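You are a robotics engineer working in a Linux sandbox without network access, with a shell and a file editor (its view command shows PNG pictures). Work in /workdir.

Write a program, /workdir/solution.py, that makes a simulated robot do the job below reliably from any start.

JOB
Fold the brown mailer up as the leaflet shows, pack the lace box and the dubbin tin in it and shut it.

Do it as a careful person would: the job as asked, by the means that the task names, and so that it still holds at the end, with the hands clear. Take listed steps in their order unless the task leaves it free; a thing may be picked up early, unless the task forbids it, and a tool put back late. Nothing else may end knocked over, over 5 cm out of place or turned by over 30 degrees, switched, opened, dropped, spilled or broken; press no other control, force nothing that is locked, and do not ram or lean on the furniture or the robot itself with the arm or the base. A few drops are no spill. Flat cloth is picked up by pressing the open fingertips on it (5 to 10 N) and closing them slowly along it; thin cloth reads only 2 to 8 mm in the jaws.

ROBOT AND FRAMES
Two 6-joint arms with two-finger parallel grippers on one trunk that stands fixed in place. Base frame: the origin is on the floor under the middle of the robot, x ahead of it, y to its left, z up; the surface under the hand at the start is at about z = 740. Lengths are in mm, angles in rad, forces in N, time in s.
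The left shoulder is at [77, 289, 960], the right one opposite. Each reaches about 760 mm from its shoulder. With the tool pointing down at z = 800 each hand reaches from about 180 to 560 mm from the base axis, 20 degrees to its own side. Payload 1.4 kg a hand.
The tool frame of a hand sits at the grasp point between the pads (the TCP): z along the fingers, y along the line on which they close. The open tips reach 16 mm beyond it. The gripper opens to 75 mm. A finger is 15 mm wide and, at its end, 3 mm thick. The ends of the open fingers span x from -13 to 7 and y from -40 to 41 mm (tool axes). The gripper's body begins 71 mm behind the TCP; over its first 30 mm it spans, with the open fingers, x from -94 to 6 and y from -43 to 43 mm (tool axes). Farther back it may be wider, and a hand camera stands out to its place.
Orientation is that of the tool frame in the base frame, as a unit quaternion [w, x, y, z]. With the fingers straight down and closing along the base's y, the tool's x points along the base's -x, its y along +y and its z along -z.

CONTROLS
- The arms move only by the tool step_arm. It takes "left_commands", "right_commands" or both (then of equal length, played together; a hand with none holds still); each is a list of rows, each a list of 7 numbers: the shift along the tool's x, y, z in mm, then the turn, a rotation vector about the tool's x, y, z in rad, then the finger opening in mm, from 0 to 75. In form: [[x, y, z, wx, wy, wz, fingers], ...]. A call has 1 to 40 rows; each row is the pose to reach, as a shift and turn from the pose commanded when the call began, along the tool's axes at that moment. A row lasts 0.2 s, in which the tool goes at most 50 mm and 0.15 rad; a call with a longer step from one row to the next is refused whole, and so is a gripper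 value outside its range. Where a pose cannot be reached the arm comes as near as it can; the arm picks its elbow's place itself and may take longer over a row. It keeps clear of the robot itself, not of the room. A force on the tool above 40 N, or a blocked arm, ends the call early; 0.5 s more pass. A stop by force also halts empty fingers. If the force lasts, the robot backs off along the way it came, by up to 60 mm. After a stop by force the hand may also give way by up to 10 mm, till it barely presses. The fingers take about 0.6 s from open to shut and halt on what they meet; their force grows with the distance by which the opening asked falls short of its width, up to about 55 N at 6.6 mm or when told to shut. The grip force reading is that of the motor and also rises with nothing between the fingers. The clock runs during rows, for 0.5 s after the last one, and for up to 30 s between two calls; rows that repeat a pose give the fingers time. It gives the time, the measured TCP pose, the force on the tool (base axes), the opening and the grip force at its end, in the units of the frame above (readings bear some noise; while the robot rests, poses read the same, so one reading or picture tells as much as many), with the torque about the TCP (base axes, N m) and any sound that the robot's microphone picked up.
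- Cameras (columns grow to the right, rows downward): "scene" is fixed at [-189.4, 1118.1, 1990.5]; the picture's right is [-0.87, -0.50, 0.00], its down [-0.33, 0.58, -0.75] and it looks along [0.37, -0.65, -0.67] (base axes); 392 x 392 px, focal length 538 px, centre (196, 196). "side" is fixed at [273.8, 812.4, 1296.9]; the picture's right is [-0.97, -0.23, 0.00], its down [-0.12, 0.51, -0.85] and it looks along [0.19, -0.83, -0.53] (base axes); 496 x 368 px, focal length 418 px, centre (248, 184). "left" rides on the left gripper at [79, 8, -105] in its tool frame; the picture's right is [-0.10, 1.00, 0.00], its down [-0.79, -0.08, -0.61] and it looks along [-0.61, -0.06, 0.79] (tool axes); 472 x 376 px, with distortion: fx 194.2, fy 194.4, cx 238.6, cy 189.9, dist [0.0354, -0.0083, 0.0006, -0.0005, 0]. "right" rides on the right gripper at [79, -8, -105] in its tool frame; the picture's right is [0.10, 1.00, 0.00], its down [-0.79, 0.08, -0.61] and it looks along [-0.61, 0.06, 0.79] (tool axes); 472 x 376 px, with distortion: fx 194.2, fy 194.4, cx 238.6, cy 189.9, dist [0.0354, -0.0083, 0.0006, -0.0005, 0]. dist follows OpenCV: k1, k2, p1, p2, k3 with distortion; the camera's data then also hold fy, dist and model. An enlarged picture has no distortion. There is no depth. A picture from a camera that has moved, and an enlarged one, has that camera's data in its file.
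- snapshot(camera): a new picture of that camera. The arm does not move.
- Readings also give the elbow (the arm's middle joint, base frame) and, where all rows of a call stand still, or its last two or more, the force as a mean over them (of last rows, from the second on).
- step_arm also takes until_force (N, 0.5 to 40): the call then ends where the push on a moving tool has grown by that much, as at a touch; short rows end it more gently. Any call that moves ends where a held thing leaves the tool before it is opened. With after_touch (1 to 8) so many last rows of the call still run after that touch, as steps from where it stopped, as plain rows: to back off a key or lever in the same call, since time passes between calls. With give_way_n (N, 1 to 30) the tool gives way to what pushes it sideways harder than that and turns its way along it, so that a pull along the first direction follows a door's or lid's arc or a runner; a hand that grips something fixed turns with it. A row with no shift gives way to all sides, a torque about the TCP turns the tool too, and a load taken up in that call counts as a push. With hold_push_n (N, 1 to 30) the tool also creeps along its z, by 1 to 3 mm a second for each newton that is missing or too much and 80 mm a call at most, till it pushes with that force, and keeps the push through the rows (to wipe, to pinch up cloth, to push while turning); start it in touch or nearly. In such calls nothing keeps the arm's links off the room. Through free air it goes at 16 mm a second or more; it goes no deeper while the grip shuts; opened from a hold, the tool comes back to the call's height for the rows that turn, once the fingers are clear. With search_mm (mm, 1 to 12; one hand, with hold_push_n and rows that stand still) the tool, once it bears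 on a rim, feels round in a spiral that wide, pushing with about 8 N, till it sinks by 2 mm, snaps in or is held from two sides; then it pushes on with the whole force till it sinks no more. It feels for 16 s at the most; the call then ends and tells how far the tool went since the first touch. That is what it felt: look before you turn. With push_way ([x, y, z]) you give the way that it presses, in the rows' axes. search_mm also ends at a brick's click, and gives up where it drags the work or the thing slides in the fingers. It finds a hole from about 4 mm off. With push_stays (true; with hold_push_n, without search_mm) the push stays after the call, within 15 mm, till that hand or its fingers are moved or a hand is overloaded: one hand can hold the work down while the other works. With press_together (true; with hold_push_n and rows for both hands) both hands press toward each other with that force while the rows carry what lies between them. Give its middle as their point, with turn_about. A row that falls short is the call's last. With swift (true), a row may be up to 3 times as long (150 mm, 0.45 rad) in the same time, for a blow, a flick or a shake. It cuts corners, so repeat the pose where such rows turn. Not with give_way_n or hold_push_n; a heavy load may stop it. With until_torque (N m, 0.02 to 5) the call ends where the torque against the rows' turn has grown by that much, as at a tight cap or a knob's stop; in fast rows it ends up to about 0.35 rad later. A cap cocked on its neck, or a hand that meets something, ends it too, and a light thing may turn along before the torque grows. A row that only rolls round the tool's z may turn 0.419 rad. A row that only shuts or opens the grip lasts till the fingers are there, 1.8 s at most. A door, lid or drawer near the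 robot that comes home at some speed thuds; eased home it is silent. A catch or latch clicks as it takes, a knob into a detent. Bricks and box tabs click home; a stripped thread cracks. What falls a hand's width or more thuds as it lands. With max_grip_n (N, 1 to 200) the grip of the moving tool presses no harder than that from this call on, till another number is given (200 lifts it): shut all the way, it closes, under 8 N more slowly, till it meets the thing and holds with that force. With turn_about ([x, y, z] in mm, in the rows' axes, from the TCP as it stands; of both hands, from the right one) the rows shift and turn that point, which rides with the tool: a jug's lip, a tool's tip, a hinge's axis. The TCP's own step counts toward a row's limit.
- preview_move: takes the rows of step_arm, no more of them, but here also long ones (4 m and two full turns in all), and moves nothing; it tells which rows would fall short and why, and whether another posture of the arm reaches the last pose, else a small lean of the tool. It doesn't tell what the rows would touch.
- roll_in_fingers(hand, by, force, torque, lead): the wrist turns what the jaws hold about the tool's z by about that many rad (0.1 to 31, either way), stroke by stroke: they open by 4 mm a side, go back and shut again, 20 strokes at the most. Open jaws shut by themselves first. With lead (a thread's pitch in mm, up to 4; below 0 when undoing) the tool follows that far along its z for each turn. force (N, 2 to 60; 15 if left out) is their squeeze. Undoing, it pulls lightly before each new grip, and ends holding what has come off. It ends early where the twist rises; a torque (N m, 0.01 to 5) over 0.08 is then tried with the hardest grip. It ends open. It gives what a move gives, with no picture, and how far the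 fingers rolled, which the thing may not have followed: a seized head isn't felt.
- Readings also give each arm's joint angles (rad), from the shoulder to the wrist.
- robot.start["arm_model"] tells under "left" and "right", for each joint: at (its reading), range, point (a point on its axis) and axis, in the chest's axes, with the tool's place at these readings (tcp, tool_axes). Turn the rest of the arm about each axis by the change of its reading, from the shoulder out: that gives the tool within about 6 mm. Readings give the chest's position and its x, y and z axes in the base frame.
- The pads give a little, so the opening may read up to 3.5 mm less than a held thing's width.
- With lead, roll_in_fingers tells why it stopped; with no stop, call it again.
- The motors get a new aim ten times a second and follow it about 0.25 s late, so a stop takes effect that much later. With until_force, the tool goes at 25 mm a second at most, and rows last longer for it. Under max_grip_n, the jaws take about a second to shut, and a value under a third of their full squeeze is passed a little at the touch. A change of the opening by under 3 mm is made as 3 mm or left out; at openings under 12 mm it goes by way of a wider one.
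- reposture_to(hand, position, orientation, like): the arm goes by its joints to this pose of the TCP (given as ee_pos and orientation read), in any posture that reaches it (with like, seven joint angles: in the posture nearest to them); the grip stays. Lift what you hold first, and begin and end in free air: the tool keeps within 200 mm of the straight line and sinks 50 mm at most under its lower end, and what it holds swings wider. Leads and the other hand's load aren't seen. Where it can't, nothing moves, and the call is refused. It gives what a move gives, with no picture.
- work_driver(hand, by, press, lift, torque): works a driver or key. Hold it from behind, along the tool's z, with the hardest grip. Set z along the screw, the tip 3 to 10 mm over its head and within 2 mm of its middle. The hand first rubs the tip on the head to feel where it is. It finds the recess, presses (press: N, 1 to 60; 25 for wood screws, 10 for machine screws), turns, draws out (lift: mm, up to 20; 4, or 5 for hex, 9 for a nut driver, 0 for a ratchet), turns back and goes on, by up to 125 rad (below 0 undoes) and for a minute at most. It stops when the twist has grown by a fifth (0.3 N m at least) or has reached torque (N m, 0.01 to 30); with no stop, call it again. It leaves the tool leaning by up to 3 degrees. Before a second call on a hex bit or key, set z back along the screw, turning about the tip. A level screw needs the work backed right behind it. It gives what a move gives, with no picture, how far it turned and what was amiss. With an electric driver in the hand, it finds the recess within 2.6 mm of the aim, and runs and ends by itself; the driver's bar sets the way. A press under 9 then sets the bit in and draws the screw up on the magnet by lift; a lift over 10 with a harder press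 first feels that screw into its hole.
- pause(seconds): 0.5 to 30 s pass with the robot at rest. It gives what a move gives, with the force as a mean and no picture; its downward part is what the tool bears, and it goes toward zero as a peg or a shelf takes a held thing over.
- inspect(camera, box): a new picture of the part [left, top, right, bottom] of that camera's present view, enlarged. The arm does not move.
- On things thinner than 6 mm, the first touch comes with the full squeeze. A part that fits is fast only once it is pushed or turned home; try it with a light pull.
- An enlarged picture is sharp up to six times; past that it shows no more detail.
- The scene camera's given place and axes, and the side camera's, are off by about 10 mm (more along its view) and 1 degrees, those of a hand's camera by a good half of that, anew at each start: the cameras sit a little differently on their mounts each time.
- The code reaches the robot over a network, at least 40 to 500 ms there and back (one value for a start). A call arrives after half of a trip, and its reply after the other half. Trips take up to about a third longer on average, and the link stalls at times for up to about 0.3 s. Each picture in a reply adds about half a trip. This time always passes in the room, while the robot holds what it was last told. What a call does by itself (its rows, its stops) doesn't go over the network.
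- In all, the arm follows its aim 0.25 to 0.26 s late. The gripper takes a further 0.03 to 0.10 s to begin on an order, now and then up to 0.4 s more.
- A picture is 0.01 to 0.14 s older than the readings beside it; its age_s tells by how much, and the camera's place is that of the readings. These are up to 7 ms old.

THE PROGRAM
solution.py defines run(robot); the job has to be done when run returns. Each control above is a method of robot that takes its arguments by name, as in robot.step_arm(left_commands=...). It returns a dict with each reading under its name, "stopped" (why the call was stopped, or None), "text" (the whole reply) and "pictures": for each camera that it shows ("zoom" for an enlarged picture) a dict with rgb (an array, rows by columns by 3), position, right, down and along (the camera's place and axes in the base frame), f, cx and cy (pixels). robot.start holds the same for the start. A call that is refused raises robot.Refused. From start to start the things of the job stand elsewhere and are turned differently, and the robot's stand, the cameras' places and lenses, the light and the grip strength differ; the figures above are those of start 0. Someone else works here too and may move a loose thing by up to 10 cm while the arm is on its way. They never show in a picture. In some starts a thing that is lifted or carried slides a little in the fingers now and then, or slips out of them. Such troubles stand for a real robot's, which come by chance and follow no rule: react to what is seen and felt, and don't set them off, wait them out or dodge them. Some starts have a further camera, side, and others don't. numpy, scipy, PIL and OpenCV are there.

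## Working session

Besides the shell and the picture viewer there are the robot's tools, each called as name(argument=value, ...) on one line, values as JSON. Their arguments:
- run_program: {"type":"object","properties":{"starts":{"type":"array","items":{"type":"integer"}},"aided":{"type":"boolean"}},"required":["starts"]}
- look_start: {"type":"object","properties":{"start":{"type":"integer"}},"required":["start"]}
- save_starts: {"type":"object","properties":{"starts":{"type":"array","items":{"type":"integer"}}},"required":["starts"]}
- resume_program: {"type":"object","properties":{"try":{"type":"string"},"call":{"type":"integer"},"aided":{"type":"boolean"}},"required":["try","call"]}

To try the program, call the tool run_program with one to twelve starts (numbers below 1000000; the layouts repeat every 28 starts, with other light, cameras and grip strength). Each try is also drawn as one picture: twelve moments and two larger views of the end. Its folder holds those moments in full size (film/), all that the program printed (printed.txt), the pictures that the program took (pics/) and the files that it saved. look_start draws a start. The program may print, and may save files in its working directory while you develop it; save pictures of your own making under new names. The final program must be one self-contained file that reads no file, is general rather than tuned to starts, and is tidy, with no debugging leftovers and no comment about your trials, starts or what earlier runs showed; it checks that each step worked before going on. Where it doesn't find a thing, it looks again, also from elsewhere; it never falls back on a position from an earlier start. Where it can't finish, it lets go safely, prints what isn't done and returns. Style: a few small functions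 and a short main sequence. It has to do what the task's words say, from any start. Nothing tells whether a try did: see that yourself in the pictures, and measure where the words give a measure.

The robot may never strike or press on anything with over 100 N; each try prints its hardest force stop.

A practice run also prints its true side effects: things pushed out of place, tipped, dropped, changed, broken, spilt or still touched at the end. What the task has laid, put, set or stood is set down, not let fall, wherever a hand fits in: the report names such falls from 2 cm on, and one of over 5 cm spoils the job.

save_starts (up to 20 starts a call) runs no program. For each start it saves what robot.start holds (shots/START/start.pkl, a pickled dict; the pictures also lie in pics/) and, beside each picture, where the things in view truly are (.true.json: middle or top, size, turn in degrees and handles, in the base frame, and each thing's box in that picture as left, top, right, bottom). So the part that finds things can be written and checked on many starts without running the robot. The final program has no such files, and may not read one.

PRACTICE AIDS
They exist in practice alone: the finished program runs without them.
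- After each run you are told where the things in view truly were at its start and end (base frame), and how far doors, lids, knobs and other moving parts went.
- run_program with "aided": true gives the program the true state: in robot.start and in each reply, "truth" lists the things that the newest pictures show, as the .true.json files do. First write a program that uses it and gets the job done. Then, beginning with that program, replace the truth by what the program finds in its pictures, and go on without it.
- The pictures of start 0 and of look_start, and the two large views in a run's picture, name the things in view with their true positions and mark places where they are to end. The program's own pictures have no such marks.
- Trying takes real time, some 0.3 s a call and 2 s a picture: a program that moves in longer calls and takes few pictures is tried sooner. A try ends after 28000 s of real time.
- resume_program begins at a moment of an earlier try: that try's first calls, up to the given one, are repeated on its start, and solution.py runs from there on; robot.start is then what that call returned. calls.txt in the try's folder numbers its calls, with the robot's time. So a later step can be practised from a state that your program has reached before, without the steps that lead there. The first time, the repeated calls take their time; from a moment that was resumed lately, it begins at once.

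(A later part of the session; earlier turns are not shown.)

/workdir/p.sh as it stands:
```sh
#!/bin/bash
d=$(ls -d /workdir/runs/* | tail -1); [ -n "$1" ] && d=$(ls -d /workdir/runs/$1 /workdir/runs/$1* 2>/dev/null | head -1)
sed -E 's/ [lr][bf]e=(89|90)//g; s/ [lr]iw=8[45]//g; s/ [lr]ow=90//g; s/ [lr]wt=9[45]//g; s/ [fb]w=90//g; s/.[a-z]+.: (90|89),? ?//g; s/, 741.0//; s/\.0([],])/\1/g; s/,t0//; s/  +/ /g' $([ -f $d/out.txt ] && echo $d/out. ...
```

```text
truly, at the start (base frame, mm): brown mailer middle [475.0, 191.0, 741.0], turned -5.0 degrees; lace box middle [338.0, -212.0, 748.0], turned 77.0 degrees; brown mailer inside top [475.0, 195.0, 743.0], turned -5.0 degrees; dubbin tin middle [279.0, 384.0, 749.0], turned -114.0 degrees; brown mailer left back ear middle [362.0, 289.0, 741.0], turned to 0.0 degrees (shut 90.0, open 0.0); brown mailer left outer wall middle [345.0, 201.0, 741.0], turned to -0.0 degrees (shut 90.0, open 0.0); brown mailer left wall top middle [311.0, 204.0, 741.0], turned to 0.0 degrees (shut 90.0, open 0.0); brown mailer left inner wall middle [277.0, 207.0, 741.0], turned to 0.0 degrees (shut 90.0, open 0.0); brown mailer left lid wing middle [380.0, 379.0, 741.0], turned to 0.0 degrees (shut 90.0, open 0.0); brown mailer back wall middle [482.0, 281.0, 741.0], turned to -0.0 degrees (shut 90.0, open 0.0); brown mailer left front ear middle [347.0, 112.0, 741.0], turned to -0.0 degrees (shut 90.0, open 0.0); brown mailer lid middle [490.0, 369.0, 741.0], turned to -0.0 degrees (shut 90.0, open 0.0); brown mailer front wall middle [468.0, 101.0, 741.0], turned to 0.0 degrees (shut 90.0, open 0.0); brown mailer tuck flap middle [497.0, 454.0, 741.0], turned to -0.0 degrees (shut 90.0, open 0.0); brown mailer right back ear middle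 [603.0, 270.0, 741.0], turned to 0.0 degrees (shut 90.0, open 0.0); brown mailer right lid wing middle [600.0, 361.0, 741.0], turned to 0.0 degrees (shut 90.0, open 0.0)
truly, at the end (base frame, mm): brown mailer middle [379.0, -20.0, 741.0], turned -88.0 degrees; lace box middle [387.0, -42.0, 751.0], turned 92.0 degrees; brown mailer inside top [383.0, -20.0, 743.0], turned -88.0 degrees; dubbin tin middle [380.0, 33.0, 752.0], turned 69.0 degrees; brown mailer left wall top middle [375.0, 75.0, 804.0], turned to 94.2 degrees (shut 90.0, open 0.0); brown mailer right wall top middle [382.0, -115.0, 804.0], turned to 93.7 degrees (shut 90.0, open 0.0); brown mailer left outer wall middle [375.0, 79.0, 773.0], turned to 89.6 degrees (shut 90.0, open 0.0); brown mailer left front ear middle [342.0, 74.0, 772.0], turned to 89.5 degrees (shut 90.0, open 0.0); brown mailer right front ear middle [349.0, -116.0, 772.0], turned to 89.5 degrees (shut 90.0, open 0.0); brown mailer right outer wall middle [383.0, -118.0, 773.0], turned to 89.6 degrees (shut 90.0, open 0.0); brown mailer left lid wing middle [376.0, 66.0, 779.0], turned to 91.8 degrees (shut 90.0, open 0.0); brown mailer left inner wall middle [375.0, 71.0, 773.0], turned to 85.2 degrees (shut 90.0, open 0.0); brown mailer right inner wall middle [382.0, -111.0, 773.0], turned to 85.6 degrees (shut 90.0, open 0.0); brown mailer right lid wing middle [383.0, -105.0, 779.0], turned to 93.2 degrees (shut 90.0, open 0.0); brown mailer left back ear middle [407.0, 76.0, 771.0], turned to 89.5 degrees (shut 90.0, open 0.0); brown mailer right back ear middle [415.0, -114.0, 771.0], turned to 89.5 degrees (shut 90.0, open 0.0)
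truly, parts that move: brown mailer left back ear turns from 90 (shut) to 0 (open) degrees: 0 at the start, -64.3 to 147.4 on the way, 89.5 at the end; brown mailer left outer wall turns from 90 (shut) to 0 (open) degrees: -0 at the start, -0 to 90.4 on the way, 89.6 at the end; brown mailer left wall top turns from 90 (shut) to 0 (open) degrees: 0 at the start, -0.4 to 99.4 on the way, 94.2 at the end; brown mailer left inner wall turns from 90 (shut) to 0 (open) degrees: 0 at the start, -0.4 to 110.3 on the way, 85.2 at the end; brown mailer left lid wing turns from 90 (shut) to 0 (open) degrees: 0 at the start, -6.1 to 162.4 on the way, 91.8 at the end; brown mailer back wall turns from 90 (shut) to 0 (open) degrees: -0 at the start, -0 to 156.7 on the way, 91.2 at the end; brown mailer left front ear turns from 90 (shut) to 0 (open) degrees: -0 at the start, -71.1 to 154 on the way, 89.5 at the end; brown mailer lid turns from 90 (shut) to 0 (open) degrees: -0 at the start, -61.3 to 91.1 on the way, 91.1 at the end
off #684 [-17.1 -58.9 144.3] F [-0.  -0.2 -0.1] g69 M[380.0, -21.0, 741.0],-88.0,t0 bw=91 fw=89 l=91 lbe=90 lfe=90 liw=85 llw=92 low=90 lwt=94 rlw=93 
  survey [370.  -15.5] -87.1 [('lid', 89), ('tuck', 86)] 0.04 #688 M[379.0, -20.0, 741.0],-88.0,t0 lbe=90 lfe=90 liw=85 llw=92 low=90 lwt=94 rbe=90 rf
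END 688 1221 lac[387.0, -42.0, 751.0],92.0,t0 inM[22.3  7.2  8. ] dub[380.0, 33.0, 752.0],69.0,t0 inM[-52.9   2.8   9. ]

start 13: the program ran to its end; ended at 1454 s after 674 calls; force stops 0; side effects: none; picture: runs/071_start13/film.png
truly, at the start (base frame, mm): brown mailer middle [391.0, 108.0, 741.0], turned -96.0 degrees; lace box middle [450.0, -204.0, 748.0], turned 176.0 degrees; brown mailer inside top [394.0, 108.0, 743.0], turned -96.0 degrees; dubbin tin middle [441.0, 453.0, 749.0], turned -129.0 degrees; brown mailer right front ear middle [289.0, -3.0, 741.0], turned to -0.0 degrees (shut 90.0, open 0.0); brown mailer right wall top middle [373.0, -56.0, 741.0], turned to 0.0 degrees (shut 90.0, open 0.0); brown mailer right inner wall middle [369.0, -90.0, 741.0], turned to 0.0 degrees (shut 90.0, open 0.0); brown mailer right outer wall middle [376.0, -21.0, 741.0], turned to -0.0 degrees (shut 90.0, open 0.0); brown mailer front wall middle [301.0, 118.0, 741.0], turned to 0.0 degrees (shut 90.0, open 0.0); brown mailer right back ear middle [466.0, -22.0, 741.0], turned to 0.0 degrees (shut 90.0, open 0.0); brown mailer back wall middle [481.0, 98.0, 741.0], turned to -0.0 degrees (shut 90.0, open 0.0); brown mailer left front ear middle [315.0, 238.0, 741.0], turned to -0.0 degrees (shut 90.0, open 0.0); brown mailer right lid wing middle [558.0, -21.0, 741.0], turned to 0.0 degrees (shut 90.0, open 0.0); brown mailer left outer wall middle [405.0, 238.0, 741.0], turned to -0.0 degrees (shut 90.0, open 0.0); brown mailer left inner wall middle [412.0, 306.0, 741.0], turned to 0.0 degrees (shut 90.0, open 0.0); brown mailer lid middle [569.0, 89.0, 741.0], turned to -0.0 degrees (shut 90.0, open 0.0)
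truly, at the end (base frame, mm): brown mailer middle [374.0, -5.0, 741.0], turned -91.0 degrees; lace box middle [381.0, -29.0, 751.0], turned -92.0 degrees; brown mailer inside top [378.0, -5.0, 743.0], turned -91.0 degrees; dubbin tin middle [377.0, 46.0, 752.0], turned 112.0 degrees; brown mailer right wall top middle [372.0, -100.0, 804.0], turned to 94.4 degrees (shut 90.0, open 0.0); brown mailer left wall top middle [376.0, 90.0, 804.0], turned to 92.9 degrees (shut 90.0, open 0.0); brown mailer right front ear middle [339.0, -99.0, 772.0], turned to 89.5 degrees (shut 90.0, open 0.0); brown mailer right outer wall middle [372.0, -104.0, 773.0], turned to 89.6 degrees (shut 90.0, open 0.0); brown mailer left outer wall middle [377.0, 93.0, 773.0], turned to 89.6 degrees (shut 90.0, open 0.0); brown mailer left front ear middle [343.0, 91.0, 772.0], turned to 89.5 degrees (shut 90.0, open 0.0); brown mailer right inner wall middle [372.0, -96.0, 773.0], turned to 84.9 degrees (shut 90.0, open 0.0); brown mailer left lid wing middle [377.0, 81.0, 779.0], turned to 92.4 degrees (shut 90.0, open 0.0); brown mailer left inner wall middle [376.0, 86.0, 773.0], turned to 86.4 degrees (shut 90.0, open 0.0); brown mailer right lid wing middle [373.0, -91.0, 779.0], turned to 93.7 degrees (shut 90.0, open 0.0); brown mailer right back ear middle [404.0, -101.0, 771.0], turned to 89.5 degrees (shut 90.0, open 0.0); brown mailer left back ear middle [409.0, 89.0, 771.0], turned to 89.5 degrees (shut 90.0, open 0.0)
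truly, parts that move: brown mailer right front ear turns from 90 (shut) to 0 (open) degrees: -0 at the start, -71.5 to 153.8 on the way, 89.5 at the end; brown mailer right wall top turns from 90 (shut) to 0 (open) degrees: 0 at the start, -0.5 to 99.4 on the way, 94.4 at the end; brown mailer right inner wall turns from 90 (shut) to 0 (open) degrees: 0 at the start, 0 to 109.8 on the way, 84.9 at the end; brown mailer right outer wall turns from 90 (shut) to 0 (open) degrees: -0 at the start, -0 to 90.4 on the way, 89.6 at the end; brown mailer front wall turns from 90 (shut) to 0 (open) degrees: 0 at the start, 0 to 159 on the way, 89.2 at the end; brown mailer right back ear turns from 90 (shut) to 0 (open) degrees: 0 at the start, -63.8 to 147.1 on the way, 89.5 at the end; brown mailer back wall turns from 90 (shut) to 0 (open) degrees: -0 at the start, -0 to 156.6 on the way, 91.2 at the end; brown mailer left front ear turns from 90 (shut) to 0 (open) degrees: -0 at the start, -71.5 to 152.1 on the way, 89.5 at the end
off #670 [-17.8 -59.6 144.4] F [-0.1  0.7  0.7] g70 M[374.0, -5.0, 741.0],-91.0,t0 bw=91 fw=89 l=91 lbe=90 lfe=90 liw=86 llw=92 low=90 lwt=94 rlw=94 r
  survey [373.4   0.2] -90.4 [('lid', 101), ('tuck', 77)] 0.04 #674 M[374.0, -5.0, 741.0],-91.0,t0 lbe=90 lfe=90 liw=86 llw=92 low=90 lwt=93 rbe=90 rf
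END 674 1452 lac[381.0, -29.0, 751.0],-92.0,t0 inM[23.9  7.4  8. ] dub[377.0, 46.0, 752.0],112.0,t0 inM[-51.    2.1   9. ]

start 14: the program ran to its end; ended at 1117 s after 624 calls; force stops 0; side effects: none; picture: runs/071_start14/film.png
truly, at the start (base frame, mm): brown mailer middle [357.0, 102.0, 741.0], turned -74.0 degrees; lace box middle [367.0, -225.0, 748.0], turned -137.0 degrees; brown mailer inside top [360.0, 104.0, 743.0], turned -74.0 degrees; dubbin tin middle [390.0, 407.0, 749.0], turned -96.0 degrees; brown mailer right front ear middle [305.0, -39.0, 741.0], turned to -0.0 degrees (shut 90.0, open 0.0); brown mailer left outer wall middle [320.0, 227.0, 741.0], turned to -0.0 degrees (shut 90.0, open 0.0); brown mailer left back ear middle [408.0, 244.0, 741.0], turned to 0.0 degrees (shut 90.0, open 0.0); brown mailer left wall top middle [311.0, 261.0, 741.0], turned to 0.0 degrees (shut 90.0, open 0.0); brown mailer left inner wall middle [301.0, 294.0, 741.0], turned to 0.0 degrees (shut 90.0, open 0.0); brown mailer front wall middle [270.0, 77.0, 741.0], turned to 0.0 degrees (shut 90.0, open 0.0); brown mailer right outer wall middle [393.0, -22.0, 741.0], turned to -0.0 degrees (shut 90.0, open 0.0); brown mailer left front ear middle [237.0, 194.0, 741.0], turned to -0.0 degrees (shut 90.0, open 0.0); brown mailer right wall top middle [402.0, -56.0, 741.0], turned to 0.0 degrees (shut 90.0, open 0.0); brown mailer back wall middle [444.0, 128.0, 741.0], turned to -0.0 degrees (shut 90.0, open 0.0); brown mailer left lid wing middle [499.0, 259.0, 741.0], turned to 0.0 degrees (shut 90.0, open 0.0); brown mailer right inner wall middle [412.0, -89.0, 741.0], turned to 0.0 degrees (shut 90.0, open 0.0)
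truly, at the end (base frame, mm): brown mailer middle [375.0, -27.0, 741.0], turned -93.0 degrees; lace box middle [360.0, -460.0, 748.0], turned 179.0 degrees; brown mailer inside top [379.0, -27.0, 743.0], turned -93.0 degrees; dubbin tin middle [390.0, 446.0, 749.0], turned -126.0 degrees; brown mailer right wall top middle [369.0, -167.0, 793.0], turned to 30.3 degrees (shut 90.0, open 0.0); brown mailer right inner wall middle [370.0, -138.0, 806.0], turned to 81.2 degrees (shut 90.0, open 0.0); brown mailer right lid wing middle [456.0, -141.0, 856.0], turned to 1.4 degrees (shut 90.0, open 0.0); brown mailer right outer wall middle [370.0, -146.0, 765.0], turned to 49.1 degrees (shut 90.0, open 0.0); brown mailer left inner wall middle [384.0, 172.0, 742.0], turned to -0.0 degrees (shut 90.0, open 0.0); brown mailer right front ear middle [339.0, -121.0, 771.0], turned to 87.8 degrees (shut 90.0, open 0.0); brown mailer left wall top middle [382.0, 138.0, 742.0], turned to -0.0 degrees (shut 90.0, open 0.0); brown mailer left lid wing middle [466.0, 80.0, 855.0], turned to 0.1 degrees (shut 90.0, open 0.0); brown mailer left front ear middle [347.0, 71.0, 771.0], turned to 87.4 degrees (shut 90.0, open 0.0); brown mailer right back ear middle [403.0, -124.0, 771.0], turned to 87.2 degrees (shut 90.0, open 0.0); brown mailer left outer wall middle [381.0, 103.0, 742.0], turned to 0.2 degrees (shut 90.0, open 0.0); brown mailer left back ear middle [412.0, 69.0, 771.0], turned to 85.6 degrees (shut 90.0, open 0.0)
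truly, parts that move: brown mailer right front ear turns from 90 (shut) to 0 (open) degrees: -0 at the start, -72.3 to 152.9 on the way, 87.8 at the end; brown mailer left outer wall turns from 90 (shut) to 0 (open) degrees: -0 at the start, -0 to 0.2 on the way, 0.2 at the end; brown mailer left back ear turns from 90 (shut) to 0 (open) degrees: 0 at the start, -70.4 to 149.6 on the way, 85.6 at the end; brown mailer left wall top turns from 90 (shut) to 0 (open) degrees: 0 at the start, 0 to 0 on the way, -0 at the end; brown mailer left inner wall turns from 90 (shut) to 0 (open) degrees: 0 at the start, 0 to 0 on the way, -0 at the end; brown mailer front wall turns from 90 (shut) to 0 (open) degrees: 0 at the start, 0 to 159.2 on the way, 91.2 at the end; brown mailer right outer wall turns from 90 (shut) to 0 (open) degrees: -0 at the start, -0 to 90.5 on the way, 49.1 at the end; brown mailer left front ear turns from 90 (shut) to 0 (open) degrees: -0 at the start, -72.3 to 152.4 on the way, 87.4 at the end
  File "solution.py", line 21, in tries
<run_path>.Failed: the right wall does not lock

start 18: the program ran to its end; ended at 1176 s after 680 calls; force stops 0; side effects: none; picture: runs/071_start18/film.png
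truly, at the start (base frame, mm): brown mailer middle [281.0, 70.0, 741.0], turned -92.0 degrees; lace box middle [435.0, -204.0, 748.0], turned 51.0 degrees; brown mailer inside top [285.0, 70.0, 743.0], turned -92.0 degrees; dubbin tin middle [317.0, 392.0, 749.0], turned -66.0 degrees; brown mailer right outer wall middle [278.0, -60.0, 741.0], turned to -0.0 degrees (shut 90.0, open 0.0); brown mailer right wall top middle [277.0, -94.0, 741.0], turned to 0.0 degrees (shut 90.0, open 0.0); brown mailer right front ear middle [189.0, -48.0, 741.0], turned to -0.0 degrees (shut 90.0, open 0.0); brown mailer right inner wall middle [276.0, -129.0, 741.0], turned to 0.0 degrees (shut 90.0, open 0.0); brown mailer right back ear middle [367.0, -53.0, 741.0], turned to 0.0 degrees (shut 90.0, open 0.0); brown mailer front wall middle [191.0, 73.0, 741.0], turned to 0.0 degrees (shut 90.0, open 0.0); brown mailer back wall middle [372.0, 68.0, 741.0], turned to -0.0 degrees (shut 90.0, open 0.0); brown mailer left wall top middle [286.0, 235.0, 741.0], turned to 0.0 degrees (shut 90.0, open 0.0); brown mailer right lid wing middle [458.0, -45.0, 741.0], turned to 0.0 degrees (shut 90.0, open 0.0); brown mailer left inner wall middle [287.0, 269.0, 741.0], turned to 0.0 degrees (shut 90.0, open 0.0); brown mailer left outer wall middle [285.0, 200.0, 741.0], turned to -0.0 degrees (shut 90.0, open 0.0); brown mailer left back ear middle [374.0, 189.0, 741.0], turned to 0.0 degrees (shut 90.0, open 0.0)
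truly, at the end (base frame, mm): brown mailer middle [373.0, -5.0, 741.0], turned -91.0 degrees; lace box middle [380.0, -27.0, 751.0], turned 88.0 degrees; brown mailer inside top [377.0, -5.0, 743.0], turned -91.0 degrees; dubbin tin middle [375.0, 50.0, 752.0], turned 145.0 degrees; brown mailer left wall top middle [376.0, 90.0, 804.0], turned to 93.7 degrees (shut 90.0, open 0.0); brown mailer right wall top middle [371.0, -100.0, 804.0], turned to 94.3 degrees (shut 90.0, open 0.0); brown mailer left front ear middle [343.0, 91.0, 772.0], turned to 89.5 degrees (shut 90.0, open 0.0); brown mailer left outer wall middle [376.0, 93.0, 773.0], turned to 89.6 degrees (shut 90.0, open 0.0); brown mailer right front ear middle [338.0, -99.0, 772.0], turned to 89.5 degrees (shut 90.0, open 0.0); brown mailer right outer wall middle [371.0, -104.0, 773.0], turned to 89.6 degrees (shut 90.0, open 0.0); brown mailer left inner wall middle [376.0, 86.0, 773.0], turned to 85.6 degrees (shut 90.0, open 0.0); brown mailer left lid wing middle [376.0, 81.0, 779.0], turned to 92.9 degrees (shut 90.0, open 0.0); brown mailer right inner wall middle [371.0, -97.0, 773.0], turned to 85.1 degrees (shut 90.0, open 0.0); brown mailer right lid wing middle [372.0, -91.0, 779.0], turned to 93.2 degrees (shut 90.0, open 0.0); brown mailer left back ear middle [408.0, 89.0, 771.0], turned to 89.5 degrees (shut 90.0, open 0.0); brown mailer right back ear middle [403.0, -101.0, 771.0], turned to 89.5 degrees (shut 90.0, open 0.0)
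truly, parts that move: brown mailer right outer wall turns from 90 (shut) to 0 (open) degrees: -0 at the start, -0 to 90.4 on the way, 89.6 at the end; brown mailer right wall top turns from 90 (shut) to 0 (open) degrees: 0 at the start, -0.6 to 98.1 on the way, 94.3 at the end; brown mailer right front ear turns from 90 (shut) to 0 (open) degrees: -0 at the start, -62.7 to 149.4 on the way, 89.5 at the end; brown mailer right inner wall turns from 90 (shut) to 0 (open) degrees: 0 at the start, -0.1 to 106.8 on the way, 85.1 at the end; brown mailer right back ear turns from 90 (shut) to 0 (open) degrees: 0 at the start, -60.1 to 146 on the way, 89.5 at the end; brown mailer front wall turns from 90 (shut) to 0 (open) degrees: 0 at the start, 0 to 156.2 on the way, 89.2 at the end; brown mailer back wall turns from 90 (shut) to 0 (open) degrees: -0 at the start, -0 to 155.4 on the way, 91.2 at the end; brown mailer left wall top turns from 90 (shut) to 0 (open) degrees: 0 at the start, -0.1 to 99.3 on the way, 93.7 at the end
off #676 [-17.6 -61.2 143.6] F [-0.7 -0.2  1.1] g70 M[373.0, -5.0, 741.0],-91.0,t0 bw=91 fw=89 l=91 lbe=90 lfe=90 liw=86 llw=93 low=90 lwt=94 rlw=93 r
  survey [376.1  -1. ] -90.7 [('lid', 88), ('tuck', 87)] 0.03 #680 M[373.0, -5.0, 741.0],-91.0,t0 lbe=90 lfe=90 liw=86 llw=93 low=90 lwt=94 rbe=90 rfe
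END 680 1176 lac[380.0, -27.0, 751.0],88.0,t0 inM[21.9  7.4  8. ] dub[375.0, 50.0, 752.0],145.0,t0 inM[-55.   1.   9.]

start 19: the program ran to its end; ended at 1190 s after 599 calls; force stops 2, the hardest at 40 N; side effects: none; picture: runs/071_start19/film.png
truly, at the start (base frame, mm): brown mailer middle [376.0, 106.0, 741.0], turned -72.0 degrees; lace box middle [405.0, -188.0, 748.0], turned 175.0 degrees; brown mailer inside top [380.0, 108.0, 743.0], turned -72.0 degrees; dubbin tin middle [395.0, 449.0, 749.0], turned -101.0 degrees; brown mailer right front ear middle [329.0, -36.0, 741.0], turned to -0.0 degrees (shut 90.0, open 0.0); brown mailer front wall middle [290.0, 79.0, 741.0], turned to 0.0 degrees (shut 90.0, open 0.0); brown mailer right outer wall middle [416.0, -17.0, 741.0], turned to -0.0 degrees (shut 90.0, open 0.0); brown mailer right wall top middle [427.0, -51.0, 741.0], turned to 0.0 degrees (shut 90.0, open 0.0); brown mailer right inner wall middle [437.0, -83.0, 741.0], turned to 0.0 degrees (shut 90.0, open 0.0); brown mailer left front ear middle [254.0, 194.0, 741.0], turned to -0.0 degrees (shut 90.0, open 0.0); brown mailer right back ear middle [498.0, 18.0, 741.0], turned to 0.0 degrees (shut 90.0, open 0.0); brown mailer back wall middle [463.0, 134.0, 741.0], turned to -0.0 degrees (shut 90.0, open 0.0); brown mailer left outer wall middle [336.0, 230.0, 741.0], turned to -0.0 degrees (shut 90.0, open 0.0); brown mailer left inner wall middle [315.0, 296.0, 741.0], turned to 0.0 degrees (shut 90.0, open 0.0); brown mailer left wall top middle [326.0, 263.0, 741.0], turned to 0.0 degrees (shut 90.0, open 0.0); brown mailer left back ear middle [424.0, 249.0, 741.0], turned to 0.0 degrees (shut 90.0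, open 0.0)
truly, at the end (base frame, mm): brown mailer middle [381.0, -19.0, 741.0], turned -91.0 degrees; lace box middle [388.0, -43.0, 751.0], turned -91.0 degrees; brown mailer inside top [385.0, -19.0, 743.0], turned -91.0 degrees; dubbin tin middle [383.0, 31.0, 752.0], turned 139.0 degrees; brown mailer right wall top middle [380.0, -114.0, 804.0], turned to 93.5 degrees (shut 90.0, open 0.0); brown mailer left wall top middle [382.0, 76.0, 804.0], turned to 91.9 degrees (shut 90.0, open 0.0); brown mailer left front ear middle [349.0, 77.0, 772.0], turned to 89.5 degrees (shut 90.0, open 0.0); brown mailer right outer wall middle [380.0, -117.0, 773.0], turned to 89.6 degrees (shut 90.0, open 0.0); brown mailer left outer wall middle [382.0, 80.0, 773.0], turned to 89.6 degrees (shut 90.0, open 0.0); brown mailer right front ear middle [347.0, -114.0, 772.0], turned to 89.5 degrees (shut 90.0, open 0.0); brown mailer left lid wing middle [383.0, 68.0, 779.0], turned to 91.4 degrees (shut 90.0, open 0.0); brown mailer left inner wall middle [382.0, 72.0, 773.0], turned to 87.4 degrees (shut 90.0, open 0.0); brown mailer right inner wall middle [380.0, -110.0, 773.0], turned to 85.8 degrees (shut 90.0, open 0.0); brown mailer right lid wing middle [381.0, -104.0, 779.0], turned to 94.4 degrees (shut 90.0, open 0.0); brown mailer right back ear middle [412.0, -114.0, 771.0], turned to 89.5 degrees (shut 90.0, open 0.0); brown mailer left back ear middle [414.0, 76.0, 771.0], turned to 89.5 degrees (shut 90.0, open 0.0)
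truly, parts that move: brown mailer right front ear turns from 90 (shut) to 0 (open) degrees: -0 at the start, -70.8 to 152.5 on the way, 89.5 at the end; brown mailer front wall turns from 90 (shut) to 0 (open) degrees: 0 at the start, 0 to 158.7 on the way, 89.2 at the end; brown mailer right outer wall turns from 90 (shut) to 0 (open) degrees: -0 at the start, -0 to 90.4 on the way, 89.6 at the end; brown mailer right wall top turns from 90 (shut) to 0 (open) degrees: 0 at the start, -0.6 to 98.9 on the way, 93.5 at the end; brown mailer right inner wall turns from 90 (shut) to 0 (open) degrees: 0 at the start, -0.5 to 109.4 on the way, 85.8 at the end; brown mailer left front ear turns from 90 (shut) to 0 (open) degrees: -0 at the start, -70.8 to 149.9 on the way, 89.5 at the end; brown mailer right back ear turns from 90 (shut) to 0 (open) degrees: 0 at the start, -69.6 to 146.8 on the way, 89.5 at the end; brown mailer back wall turns from 90 (shut) to 0 (open) degrees: -0 at the start, -0 to 158.4 on the way, 91.2 at the end
off #595 [-16.6 -60.1 141.4] F [-0.5  0.1  1.2] g70 M[381.0, -19.0, 741.0],-91.0,t0 bw=91 fw=89 l=91 lbe=90 lfe=90 liw=87 llw=91 low=90 lwt=92 rlw=94 
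  survey [375.3 -11.2] -89.1 [('lid', 88), ('tuck', 86)] 0.04 #599 M[381.0, -19.0, 741.0],-91.0,t0 lbe=90 lfe=90 liw=87 llw=91 low=90 lwt=92 rbe=90 rf
END 599 1189 lac[388.0, -43.0, 751.0],-91.0,t0 inM[23.9  7.4  8. ] dub[383.0, 31.0, 752.0],139.0,t0 inM[-50.    1.1   9. ]

start 20: the program ran to its end; ended at 1309 s after 755 calls; force stops 0; side effects: none; picture: runs/071_start20/film.png
truly, at the start (base frame, mm): brown mailer middle [396.0, 31.0, 741.0], turned -67.0 degrees; lace box middle [379.0, -369.0, 748.0], turned 46.0 degrees; brown mailer inside top [399.0, 33.0, 743.0], turned -67.0 degrees; dubbin tin middle [540.0, 377.0, 749.0], turned -180.0 degrees; brown mailer left outer wall middle [345.0, 151.0, 741.0], turned to -0.0 degrees (shut 90.0, open 0.0); brown mailer left wall top middle [331.0, 183.0, 741.0], turned to 0.0 degrees (shut 90.0, open 0.0); brown mailer left inner wall middle [318.0, 214.0, 741.0], turned to 0.0 degrees (shut 90.0, open 0.0); brown mailer left back ear middle [430.0, 178.0, 741.0], turned to 0.0 degrees (shut 90.0, open 0.0); brown mailer left front ear middle [266.0, 108.0, 741.0], turned to -0.0 degrees (shut 90.0, open 0.0); brown mailer back wall middle [479.0, 67.0, 741.0], turned to -0.0 degrees (shut 90.0, open 0.0); brown mailer right front ear middle [361.0, -115.0, 741.0], turned to -0.0 degrees (shut 90.0, open 0.0); brown mailer left lid wing middle [518.0, 203.0, 741.0], turned to 0.0 degrees (shut 90.0, open 0.0); brown mailer front wall middle [313.0, -4.0, 741.0], turned to 0.0 degrees (shut 90.0, open 0.0); brown mailer right outer wall middle [447.0, -88.0, 741.0], turned to -0.0 degrees (shut 90.0, open 0.0); brown mailer lid middle [561.0, 101.0, 741.0], turned to -0.0 degrees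 (shut 90.0, open 0.0); brown mailer right wall top middle [460.0, -121.0, 741.0], turned to 0.0 degrees (shut 90.0, open 0.0)
truly, at the end (base frame, mm): brown mailer middle [378.0, -12.0, 741.0], turned -89.0 degrees; lace box middle [387.0, -36.0, 751.0], turned 91.0 degrees; brown mailer inside top [382.0, -12.0, 743.0], turned -89.0 degrees; dubbin tin middle [379.0, 38.0, 752.0], turned 144.0 degrees; brown mailer right wall top middle [381.0, -107.0, 804.0], turned to 90.7 degrees (shut 90.0, open 0.0); brown mailer left wall top middle [376.0, 83.0, 804.0], turned to 94.1 degrees (shut 90.0, open 0.0); brown mailer left front ear middle [343.0, 82.0, 772.0], turned to 89.5 degrees (shut 90.0, open 0.0); brown mailer left outer wall middle [376.0, 87.0, 773.0], turned to 89.6 degrees (shut 90.0, open 0.0); brown mailer right outer wall middle [381.0, -110.0, 773.0], turned to 89.6 degrees (shut 90.0, open 0.0); brown mailer right front ear middle [348.0, -108.0, 772.0], turned to 89.5 degrees (shut 90.0, open 0.0); brown mailer left lid wing middle [377.0, 75.0, 779.0], turned to 91.5 degrees (shut 90.0, open 0.0); brown mailer left inner wall middle [376.0, 80.0, 773.0], turned to 85.2 degrees (shut 90.0, open 0.0); brown mailer right inner wall middle [381.0, -103.0, 773.0], turned to 88.7 degrees (shut 90.0, open 0.0); brown mailer right lid wing middle [381.0, -98.0, 779.0], turned to 92.2 degrees (shut 90.0, open 0.0); brown mailer right back ear middle [413.0, -106.0, 771.0], turned to 89.5 degrees (shut 90.0, open 0.0); brown mailer left back ear middle [408.0, 84.0, 771.0], turned to 89.5 degrees (shut 90.0, open 0.0)
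truly, parts that move: brown mailer left outer wall turns from 90 (shut) to 0 (open) degrees: -0 at the start, -0.1 to 90.4 on the way, 89.6 at the end; brown mailer left wall top turns from 90 (shut) to 0 (open) degrees: 0 at the start, -0.7 to 99.3 on the way, 94.1 at the end; brown mailer left inner wall turns from 90 (shut) to 0 (open) degrees: 0 at the start, -0.2 to 110 on the way, 85.2 at the end; brown mailer left back ear turns from 90 (shut) to 0 (open) degrees: 0 at the start, -70.9 to 148.5 on the way, 89.5 at the end; brown mailer left front ear turns from 90 (shut) to 0 (open) degrees: -0 at the start, -63.3 to 150 on the way, 89.5 at the end; brown mailer back wall turns from 90 (shut) to 0 (open) degrees: -0 at the start, -0 to 158.8 on the way, 91.2 at the end; brown mailer right front ear turns from 90 (shut) to 0 (open) degrees: -0 at the start, -63.3 to 152.8 on the way, 89.5 at the end; brown mailer left lid wing turns from 90 (shut) to 0 (open) degrees: 0 at the start, -7.2 to 160.5 on the way, 91.5 at the end
off #751 [-19.  -61.9 144.3] F [-0.7  0.8  0.8] g70 M[378.0, -12.0, 741.0],-89.0,t0 bw=91 fw=89 l=91 lbe=90 lfe=90 liw=85 llw=92 low=90 lwt=94 rlw=92 
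  survey [372.4 -16.3] -89.4 [('lid', 90), ('tuck', 86)] 0.05 #755 M[378.0, -12.0, 741.0],-89.0,t0 lbe=90 lfe=90 liw=85 llw=92 low=90 lwt=94 rbe=90 rf
END 755 1309 lac[387.0, -36.0, 751.0],91.0,t0 inM[24.2  8.6  8. ] dub[379.0, 38.0, 752.0],144.0,t0 inM[-50.    1.9   9. ]

start 23: the program ran to its end; ended at 1473 s after 749 calls; force stops 0; side effects: none; picture: runs/071_start23/film.png
truly, at the start (base frame, mm): brown mailer middle [452.0, 126.0, 741.0], turned -122.0 degrees; lace box middle [492.0, -250.0, 748.0], turned 163.0 degrees; brown mailer inside top [456.0, 124.0, 743.0], turned -122.0 degrees; dubbin tin middle [461.0, 512.0, 749.0], turned -73.0 degrees; brown mailer right inner wall middle [348.0, -44.0, 741.0], turned to 0.0 degrees (shut 90.0, open 0.0); brown mailer left front ear middle [440.0, 276.0, 741.0], turned to -0.0 degrees (shut 90.0, open 0.0); brown mailer right wall top middle [366.0, -15.0, 741.0], turned to 0.0 degrees (shut 90.0, open 0.0)
truly, at the end (base frame, mm): brown mailer middle [385.0, -10.0, 741.0], turned -89.0 degrees; lace box middle [395.0, -32.0, 751.0], turned -90.0 degrees; brown mailer inside top [389.0, -10.0, 743.0], turned -89.0 degrees; dubbin tin middle [387.0, 46.0, 752.0], turned 178.0 degrees; brown mailer left wall top middle [383.0, 85.0, 804.0], turned to 94.1 degrees (shut 90.0, open 0.0); brown mailer right wall top middle [386.0, -105.0, 804.0], turned to 94.4 degrees (shut 90.0, open 0.0); brown mailer left front ear middle [350.0, 84.0, 772.0], turned to 89.5 degrees (shut 90.0, open 0.0); brown mailer right outer wall middle [386.0, -109.0, 773.0], turned to 89.6 degrees (shut 90.0, open 0.0); brown mailer right front ear middle [353.0, -106.0, 772.0], turned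 to 89.5 degrees (shut 90.0, open 0.0); brown mailer left outer wall middle [383.0, 88.0, 773.0], turned to 89.6 degrees (shut 90.0, open 0.0); brown mailer right lid wing middle [386.0, -97.0, 779.0], turned to 89.6 degrees (shut 90.0, open 0.0); brown mailer left lid wing middle [384.0, 77.0, 779.0], turned to 89.2 degrees (shut 90.0, open 0.0); brown mailer right inner wall middle [386.0, -102.0, 773.0], turned to 85.0 degrees (shut 90.0, open 0.0); brown mailer left inner wall middle [383.0, 81.0, 773.0], turned to 85.2 degrees (shut 90.0, open 0.0); brown mailer right back ear middle [418.0, -105.0, 771.0], turned to 89.5 degrees (shut 90.0, open 0.0); brown mailer left back ear middle [415.0, 85.0, 771.0], turned to 89.5 degrees (shut 90.0, open 0.0)
truly, parts that move: brown mailer right inner wall turns from 90 (shut) to 0 (open) degrees: 0 at the start, -0.1 to 107.3 on the way, 85 at the end; brown mailer left front ear turns from 90 (shut) to 0 (open) degrees: -0 at the start, -68 to 151.8 on the way, 89.5 at the end; brown mailer right wall top turns from 90 (shut) to 0 (open) degrees: 0 at the start, -1.2 to 98.2 on the way, 94.4 at the end; brown mailer front wall turns from 90 (shut) to 0 (open) degrees: 0 at the start, 0 to 157.9 on the way, 89.2 at the end; brown mailer right outer wall turns from 90 (shut) to 0 (open) degrees: -0 at the start, -0 to 90.4 on the way, 89.6 at the end; brown mailer right back ear turns from 90 (shut) to 0 (open) degrees: 0 at the start, -71.9 to 149.3 on the way, 89.5 at the end; brown mailer right front ear turns from 90 (shut) to 0 (open) degrees: -0 at the start, -68 to 150.2 on the way, 89.5 at the end; brown mailer left outer wall turns from 90 (shut) to 0 (open) degrees: -0 at the start, -0 to 90.4 on the way, 89.6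 at the end
off #745 [-18.6 -59.2 143.5] F [0.6 0.8 0.4] g70 M[385.0, -10.0, 741.0],-89.0,t0 bw=91 fw=89 l=91 lbe=90 lfe=90 liw=85 llw=89 low=90 lwt=94 rfe=90 rwt
  survey [377.2 -13.5] -90.0 [('lid', 112), ('tuck', 65)] 0.03 #749 M[385.0, -10.0, 741.0],-89.0,t0 lbe=90 lfe=90 liw=85 llw=89 low=90 lwt=94 rbe=90 r
END 749 1472 lac[395.0, -32.0, 751.0],-90.0,t0 inM[22.2  9.6  8. ] dub[387.0, 46.0, 752.0],178.0,t0 inM[-56.   3.   9.]
```

```bash
cd /workdir; ./p.sh 071_start14 | sed -n '/== lock_sides/,$p' | sed -E 's/M\[[^]]*\],-?[0-9]+//; s/ [lr]lw=[0-9-]+//g; s/lag\[[^]]*\]//; s/ l[bf]e=[0-9]+//g' | cut -c1-130 | head -75
```

```text
== lock_sides 296 560 cpu 24
 seen #308 [373.5 -12.4] -88.9 {} | true  bw=79 fw=85 l=-36 rbe=84 rfe=88
 low -6 -4.5 #312 [227.9 -18.8 -4.7] F [-16.7 0.8 -0.2] g75  bw=79 fw=85 l=-36 rbe=84 rfe=88
 arc 18 [225.3 -17.7 13.3] [-13.2 0.8 -1.9]
 arc 36 [218.6 -17.4 29.7] [-11.3 0.1 -2.8]
 arc 54 [186.3 -15.3 41.9] [-1.6 -0.7 -0.5]
 seen #318 [373.1 -11.8] -89.2 {'ri': 26} | true  bw=79 fw=85 l=-36 rbe=84 rfe=88 riw=24 rwt=1
nudge #320 [ 72.3 -59.2 45.6] F [-0.7 0.8 -0.3] g0  bw=79 fw=89 l=-36 rbe=84 rfe=88 riw=24 rwt=1
nudged #321 [171.3 -91.1 107. ] F [0.4 1.3 1.1] g0  bw=79 fw=89 l=-36 rbe=84 rfe=88 riw=24 rwt=1
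nudge #323 [123.6 101.9 119.5] F [-1.5 -1.8 -0.5] g0  bw=92 fw=89 l=-25 rbe=84 rfe=88 tf=14
nudged #324 [189.2 134.8 134.2] F [-0.1 2.1 -0.3] g0  bw=91 fw=89 l=-30 rbe=84 rfe=88
side up #328 [126.3 -10.8 87.5] F [-1.5 0.7 0.1] g40  bw=88 fw=89 rbe=86 rfe=88 riw=42 row=57 rwt=10
jaw 100 85  #330 [ 98.9 -11.2 85.9] F [-1.5 1.7 -2.5] g40  bw=88 fw=89 rbe=88 rfe=88 riw=41 row=77 rwt=9
jaw 88 82  #332 [ 86.6 -10.6 82.9] F [-0.4 1.9 -3.7] g40  bw=88 fw=89 riw=44 row=85 rwt=10
jaw 80 75  #335 [78.9 -8.3 77. ] F [ 1.7 -1.7 -5.3] g40  bw=88 fw=89 riw=57 row=88 rwt=14
jaw 76 66  #338 [77.6 -9.9 63.5] F [-0.5 -1.2 -2.7] g40  bw=88 fw=89 riw=96 row=87 rwt=13
jaw 73 58  #339 [ 73.5 -10.2 59.4] F [-0.4 -1. -2.7] g40  bw=88 fw=89 riw=101 rwt=13
jaw 71 51  #340 [ 70.8 -12.4 52.1] F [-0.5 0. -2.9] g37  bw=88 fw=89 riw=112 rwt=13
jaw 71 43  #341 [ 70.1 -13.9 42.4] F [ 1.1 -0.5 -1.2] g34  bw=88 fw=89 riw=124 row=87 rwt=12
jaw 73 34  #342 [ 71.5 -13.5 34.8] F [-1.5 0.7 -3.2] g28  bw=88 fw=89 riw=136 rwt=11
jaw 72 26  #345 [ 70.3 -12.8 25.6] F [ 1.8 2.1 -0.9] g33  bw=88 fw=89 riw=140 rwt=10
jaw 70 19  #347 [68.1 -8.3 19.3] F [ 0.9 0.5 -2.2] g36  bw=88 fw=89 riw=140 rwt=12
pinched #348 [94.5 -8.9 18.5] F [ 2.1 -2.5 7.1] g8  bw=88 fw=89 riw=123 rwt=56
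grip 200 22 #349 [ 95.7 -10.1 18. ] F [ 0.8 0.9 -20.3] g8  bw=88 fw=89 riw=122 rwt=58
grip 26 28 #350 [ 96.6 -11.9 16.9] F [ 1. 1. -24.2] g9  bw=88 fw=89 riw=120 rwt=59
grip 19 28 #351 [ 96.9 -12. 17. ] F [ 0.3 1.6 -25.1] g9  bw=88 fw=89 riw=120 rwt=60
grip 200 28 #352 [ 95.7 -10.4 18.1] F [ 1.2 -0.2 -26.1] g8  bw=88 fw=89 riw=120 rwt=60
grip 34 35 #353 [ 97.4 -13.1 13.9] F [ 1.1 -0.1 -26.6] g9  bw=88 fw=89 riw=119 rwt=60
grip 28 35 #354 [ 96.8 -12.1 15.2] F [ 1.2 -0.5 -26.6] g9  bw=88 fw=89 riw=119 rwt=60
grip 22 35 #355 [ 98.1 -13.9 13.4] F [ -1. 0.3 -25.6] g9  bw=88 fw=89 riw=119 rwt=61
grip 16 35 #356 [ 96.5 -12.4 14.4] F [ 1.5 -0.6 -24.7] g9  bw=88 fw=89 riw=119 rwt=61
press 0 #361 [75.1 -0.7 62.9] F [-1. 0.3 -2.8] g0  bw=88 fw=89 l=-30 rbe=85 rfe=88 row=51 rwt=35
press 10 #362 [75.1 0.1 62.7] F [ 0.9 0.5 -9.3] g0  bw=88 fw=89 l=-30 rbe=86 rfe=88 riw=86 row=51 rwt=35
press 20 #363 [74.2 -0.2 63.3] F [ 2.2 -1. -18. ] g0  bw=88 fw=89 l=-30 riw=90 row=52 rwt=30
press 25 #364 [74.4 -1.9 62.5] F [ -0.5 0.1 -21.9] g0  bw=88 fw=89 l=-30 rbe=91 riw=91 row=52 rwt=29
press 29 #365 [74.4 -2.8 61.6] F [ 1.9 -0.5 -22.6] g0  bw=88 fw=89 l=-30 rbe=93 rfe=92 riw=92 row=53 rwt=28
press 33 #366 [74.4 -2.4 61.1] F [ 2.9 -2.7 -24.6] g0  bw=88 fw=89 l=-30 rbe=94 rfe=94 riw=93 row=53 rwt=27
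press 37 #367 [74.3 -3.9 58.9] F [ 3.4 -1.4 -26.1] g0  bw=88 fw=89 l=-30 rbe=95 rfe=94 riw=93 row=53 rwt=27
side 0 clicks #369 [199.3 -9.6 129.1] F [ 0.5 -0. 0.7] g0  bw=88 fw=89 l=-30 rbe=85 rfe=88 riw=81 rwt=30
 survey [373.9 -10.2] -89.7 [('lid', -33), ('right outer', 48)] 0.02 #373  rbe=85 rfe=88 riw=81 row=50 rwt=30
nudge #384 [ 72. -59.7 44.9] F [-0.4 1.9 -1. ] g0  bw=88 l=-30 rbe=85 rfe=88 riw=81 row=50 rwt=30
nudged #385 [170. -91.8 108.2] F [0.4 0.2 1.1] g0  bw=88 l=-30 rbe=85 rfe=88 riw=81 row=50 rwt=30
nudge #387 [122. 102.5 121.8] F [ 0.5 -2.2 -1.5] g0  bw=92 l=-24 rbe=88 rfe=88 riw=81 rwt=30
nudged #388 [192.1 135. 134.6] F [-0.6 -0.9 0.5] g0  bw=91 l=-30 rbe=88 rfe=88 riw=81 row=50
jaw 80 75  #394 [ 82.2 -11.7 71.9] F [-0.3 0. 2.5] g40  riw=81 row=78 rwt=34
jaw 76 66  #395 [76.3 -9.8 67.9] F [-1.3 -0.4 -1.7] g40  riw=81 row=83 rwt=34
jaw 73 58  #397 [72. -8.7 59.1] F [-1.3 0.4 -1.5] g40  riw=81 row=89 rwt=34
jaw 71 51  #398 [71.6 -8.8 52.4] F [-2.4 1.4 -2.7] g37  riw=86 rwt=36
jaw 71 43  #401 [71.7 -7.7 43.7] F [-2.1 -0.6 -2.2] g34  riw=96 rwt=39
jaw 73 34  #403 [73.2 -9.3 35.7] F [-1.8 -0.3 -2.2] g28  riw=106 row=89 rwt=42
jaw 72 26  #406 [70.1 -9. 27.1] F [-1.5 -0.6 -1.6] g33  riw=107 row=88 rwt=42
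jaw 70 19  #409 [67.9 -7.6 18.9] F [ 2. -1.5 0.7] g36  riw=109 row=88 rwt=43
pinched #410 [97.8 -9.2 17.9] F [ 0.7 -1.8 6.2] g8  riw=123 rwt=57
grip 200 22 #411 [ 97.4 -12.3 18. ] F [ -1.1 2.5 -20.9] g8  riw=121 rwt=58
grip 26 27 #412 [ 97.4 -12.1 17.3] F [ -0.1 0.3 -24.4] g9  riw=120 rwt=60
grip 19 27 #413 [ 98.2 -13.6 16.4] F [ -0.5 2.1 -24.6] g9  riw=119 rwt=60
grip 200 27 #414 [ 98.5 -13. 16.6] F [ -1.6 0.7 -24.5] g8  riw=119 rwt=60
grip 34 36 #415 [ 99.5 -14. 13.7] F [ 0.1 -0.5 -28.1] g9  riw=119 rwt=60
grip 28 36 #416 [ 99.2 -14.5 13.6] F [ -0.5 -0.4 -28.3] g9  riw=119 rwt=60
grip 22 36 #417 [ 99.7 -15.2 13.3] F [ -1.1 -0.5 -26.9] g9  riw=119 rwt=61
grip 16 36 #418 [ 99.5 -15.3 11.8] F [ -0.5 -0.9 -23.9] g9  riw=118 rwt=61
press 0 #423 [75.9 -1.9 61.5] F [ 0.3 0.8 -0.9] g0  l=-30 rbe=87 rfe=88 row=51 rwt=35
press 10 #424 [76.2 0.5 61.6] F [-0.3 -1.4 -8.3] g0  l=-30 rbe=87 rfe=88 riw=86 row=51 rwt=35
press 20 #425 [75.6 -0.5 62.3] F [ 0.6 -0.7 -17.9] g0  l=-30 rbe=88 riw=90 row=52 rwt=30
press 25 #426 [75.1 -2.1 61.4] F [ -0. -2.1 -19.8] g0  l=-30 riw=91 row=52 rwt=29
press 29 #427 [75.1 -3. 61. ] F [ 1.8 -1.5 -23.7] g0  l=-30 rfe=91 riw=92 row=52 rwt=28
press 33 #428 [75.4 -4.6 58.2] F [ 1.9 -0.9 -24.5] g0  l=-30 rbe=91 rfe=92 riw=92 row=52 rwt=28
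press 37 #429 [75.9 -3.1 58. ] F [ 3.3 -4.1 -25.8] g0  l=-30 rbe=91 rfe=92 riw=92 row=52 rwt=28
side 0 clicks #431 [200.2 -11.7 128.6] F [-0.9 0.8 0.1] g0  bw=91 l=-30 rbe=87 rfe=87 riw=81 rwt=30
 survey [373.6 -13.3] -90.2 [('lid', -31), ('right outer', 48)] 0.02 #435  rbe=87 rfe=87 riw=81 row=50 rwt=30
nudge #447 [ 71.8 -59.4 46.3] F [-0.4 0.4 -0.7] g0  l=-30 rbe=87 rfe=87 riw=81 row=50 rwt=30
nudged #448 [170.4 -91.5 108.4] F [1. 0.4 1.4] g0  l=-30 rbe=87 rfe=87 riw=81 row=50 rwt=30
nudge #450 [122.6 102.8 122.5] F [-1.2 -3.5 0.1] g0  bw=92 l=-25 rbe=88 rfe=87 riw=81 rwt=30
nudged #451 [190.6 133.5 134.3] F [1.3 2.7 0.1] g0  bw=91 l=-30 rbe=88 rfe=87 riw=81 row=50
jaw 80 75  #457 [ 81.5 -11.5 73.1] F [-1. -0.5 0.9] g40  riw=81 row=77 rwt=34
```

```bash
cd /workdir; cat src/h_lid.py
```

```text
# ---------------------------------------------------------------- the lid

OPEN = -27


def lid_point(lid, along, depth, x=0.):
    """The place that lies so far along the lid from its hinge and so far in front of it; lid is its angle from upright."""
    s, c = np.sin(np.radians(lid)), np.cos(np.radians(lid))
    return np.array([x, 59 - along * s - depth * c, 61.5 + along * c - depth * s])


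def tuck_point(lid, tuck, r, x, behind=0.):
    s, c = np.sin(np.radians(tuck)), np.cos(np.radians(tuck))
    return lid_point(lid, 114.4 + r * c + behind * s, r * s - behind * c, x)


def astride(bench, h, p, slope, back=0., pad=0.):
    """The pose in which the jaws, coming from the side, straddle a panel that slopes forward by so much from upright."""
    return bench.frame @ pose(p * [-SIDE[h], 1, 1], rx(slope)) @ hand(h, (0, 0, 0), 60, 0, 90) @ pose((0, -pad * SIDE[h], -back))


def crease_wing(bench, h, tight=15):
    """The near finger sweeps a wing round onto the lid, and the jaws pinch it down, so that it springs back to square."""
    def jaws(x, depth, gap=56):
        slope = np.interp(x - 2 * min(depth, 0), (78, 110, 170), (-28, -16, 0))
        return astride(bench, h, lid_point(OPEN, 58, depth, x), slope, pad=-gap / 2), gap

    bench.travel({h: jaws(190, -12)[0]}, {h: 56})
    bench.move({h: [jaws(165, -26)[0], jaws(126, -24)[0]]}, step=14)
    swept = bench.lead(h, [jaws(122, 8), jaws(110, 24), jaws(94, 32), jaws(78, 33), jaws(70, 33, 40), jaws(54, 29, 34)])
    if swept:
        bench.move({h: jaws(54, tight - 1.5, tight)[0]}, {h: tight}, step=5, rest=22)
        note(bench, 'pinched', h)  #dev
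        bench.move({h: jaws(60, 36, 48)[0]}, {h: 48}, step=8)
    bench.move({h: [jaws(x, 36, 48)[0] for x in (110, 190)] if swept else jaws(190, 8)[0]}, step=14)
    note(bench, 'wing off', h)  #dev
    return swept


def crease_tuck(bench, h):
    """Takes the tuck by its corner and folds it past square."""
    def grip(lid, tuck, back=0):
        return astride(bench, h, tuck_point(lid, tuck, 28, 63), max(lid + tuck, back / 8 - 5), back)

    bench.travel({h: grip(OPEN, 12, 75)}, {h: 56})
    bench.move({h: grip(OPEN, 12)}, step=14, rest=1)
    bench.move({}, {h: 0}, rest=6, max_grip_n=25)
    log(bench, 'gripped', h)  #dev
    stop = bench.move({h: [grip(lid, tuck) for lid, tuck in zip(np.linspace(OPEN, -38, 9), np.linspace(12, 108, 9))]}, turn=.1, rest=16)
    note(bench, 'folded', h)  #dev
    bench.move({h: [grip(-35, 86), grip(-30, 62)]}, turn=.1)
    bench.move({}, {h: 40}, rest=3, max_grip_n=200)
    bench.move({h: grip(-30, 62, 90)}, step=14)
    note(bench, 'tuck off', h)  #dev
    return not stop


def pin_wall(bench, h):
    """Nudges a side wall, which shows just where it stands, and pins the mailer by that wall's narrow top."""
    tilt = (50, 5)
    for k in tries(4, 'the mailer could not be pinned by its side wall'):
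        bench.travel({h: bench.spot(h, (125, 0, 80), tilt)}, {h: 0})
        bench.move({h: [bench.spot(h, (x, 0, 46), tilt) for x in (114, 96)]}, step=8, rest=1)
        bench.M = bench.M @ pose((SIDE[h] * (101 - bench.where(h)[0]), 0, 0))
        log(bench, 'nudged', h)  #dev
        bench.move({h: [bench.spot(h, (108, 0, z), tilt) for z in (50, 75)]}, step=12)
        with suppress(Failed):
            return bench.hold(h, (92.5 - k, 0, 61), tilt, 19, 14)


def raise_lid(bench, h):
    """Lifts a lid that has sprung half open, with the fingertips under its tuck."""
    lid = bench.angles['lid']
    way = [lid_point(lid, 124, 42, x) for x in (140, 66)] + [lid_point(a, 124, 24, 66) for a in np.linspace(lid - 6, 0, 6)] + [lid_point(12, 124, 34, 140)]
    bench.travel({h: bench.spot(h, way[0], (55, 7))}, {h: 0})
    bench.move({h: [bench.spot(h, p, (55, 7)) for p in way[1:]]}, step=12)
    note(bench, 'raised', h)  #dev


def lower_lid(bench, h):
    """Pushes the lid half way down, which takes its wings inside the side walls."""
    tilt = (55, 0)
    bench.travel({h: bench.spot(h, lid_point(OPEN, 92, -30, 150), (55, 8))}, {h: 0})
    bench.move({h: bench.spot(h, lid_point(OPEN, 92, -30, 50), tilt)}, step=16)
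    for lid in (-20, 0, 15, 30, 45, 60):
        bench.move({h: bench.spot(h, lid_point(lid, 92, -5, 50), tilt)}, step=9)
        log(bench, f'lid {lid}', h)  #dev
    bench.move({h: [bench.spot(h, lid_point(35, 100, -25, x), tilt) for x in (60, 130)]}, step=14)
    note(bench, 'let go', h)  #dev


def tuck_in(bench, h, x=-35):
    """The open jaws straddle the lid's front crease: one finger folds the tuck under, the other lowers the lid."""
    def jaws(lid, tuck):
        gap, push = np.interp(tuck, (75, 113, 126), (75, 43, 36)), np.interp(tuck, (66, 100), (0, 3))
        return bench.spot(h, tuck_point(lid, tuck, 33, x, 2), (14, max(lid + tuck / 2 - 90, 5), 90), (0, push, 0), -gap / 2), gap

    def on_lid(lid, gap, newtons=0):
        return bench.spot(h, lid_point(lid, 85, -3, x + lid - 70), (14, 15, 90), (0, 0, -newtons), gap / 2)

    bench.travel({h: above(jaws(25, 50)[0], 20)}, {h: 75})
    bench.lead(h, [jaws(*angles) for angles in ((38, 60), (51, 66), (52, 82), (52, 98), (52, 109))])
    for more in (0, 6):
        if bench.lead(h, [jaws(lid, tuck + more) for lid, tuck in ((53, 115), (60, 115), (68, 111))], most=10):
            break
    bench.move({h: on_lid(70, 43)}, step=7)
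    note(bench, 'turned', h, 21.5)  #dev
    bench.move({h: on_lid(71, 70)}, {h: 70}, step=5)
    for lid, n in ((80, 0), (90, 3), (90, 12)):
        bench.move({h: on_lid(lid, 70, n)}, step=5, rest=3)
        log(bench, f'press {lid} {n}', h, 35)  #dev
    bench.move({h: [on_lid(89, 70), above(on_lid(89, 70), 90)]}, step=12)
    note(bench, 'off', h)  #dev
```

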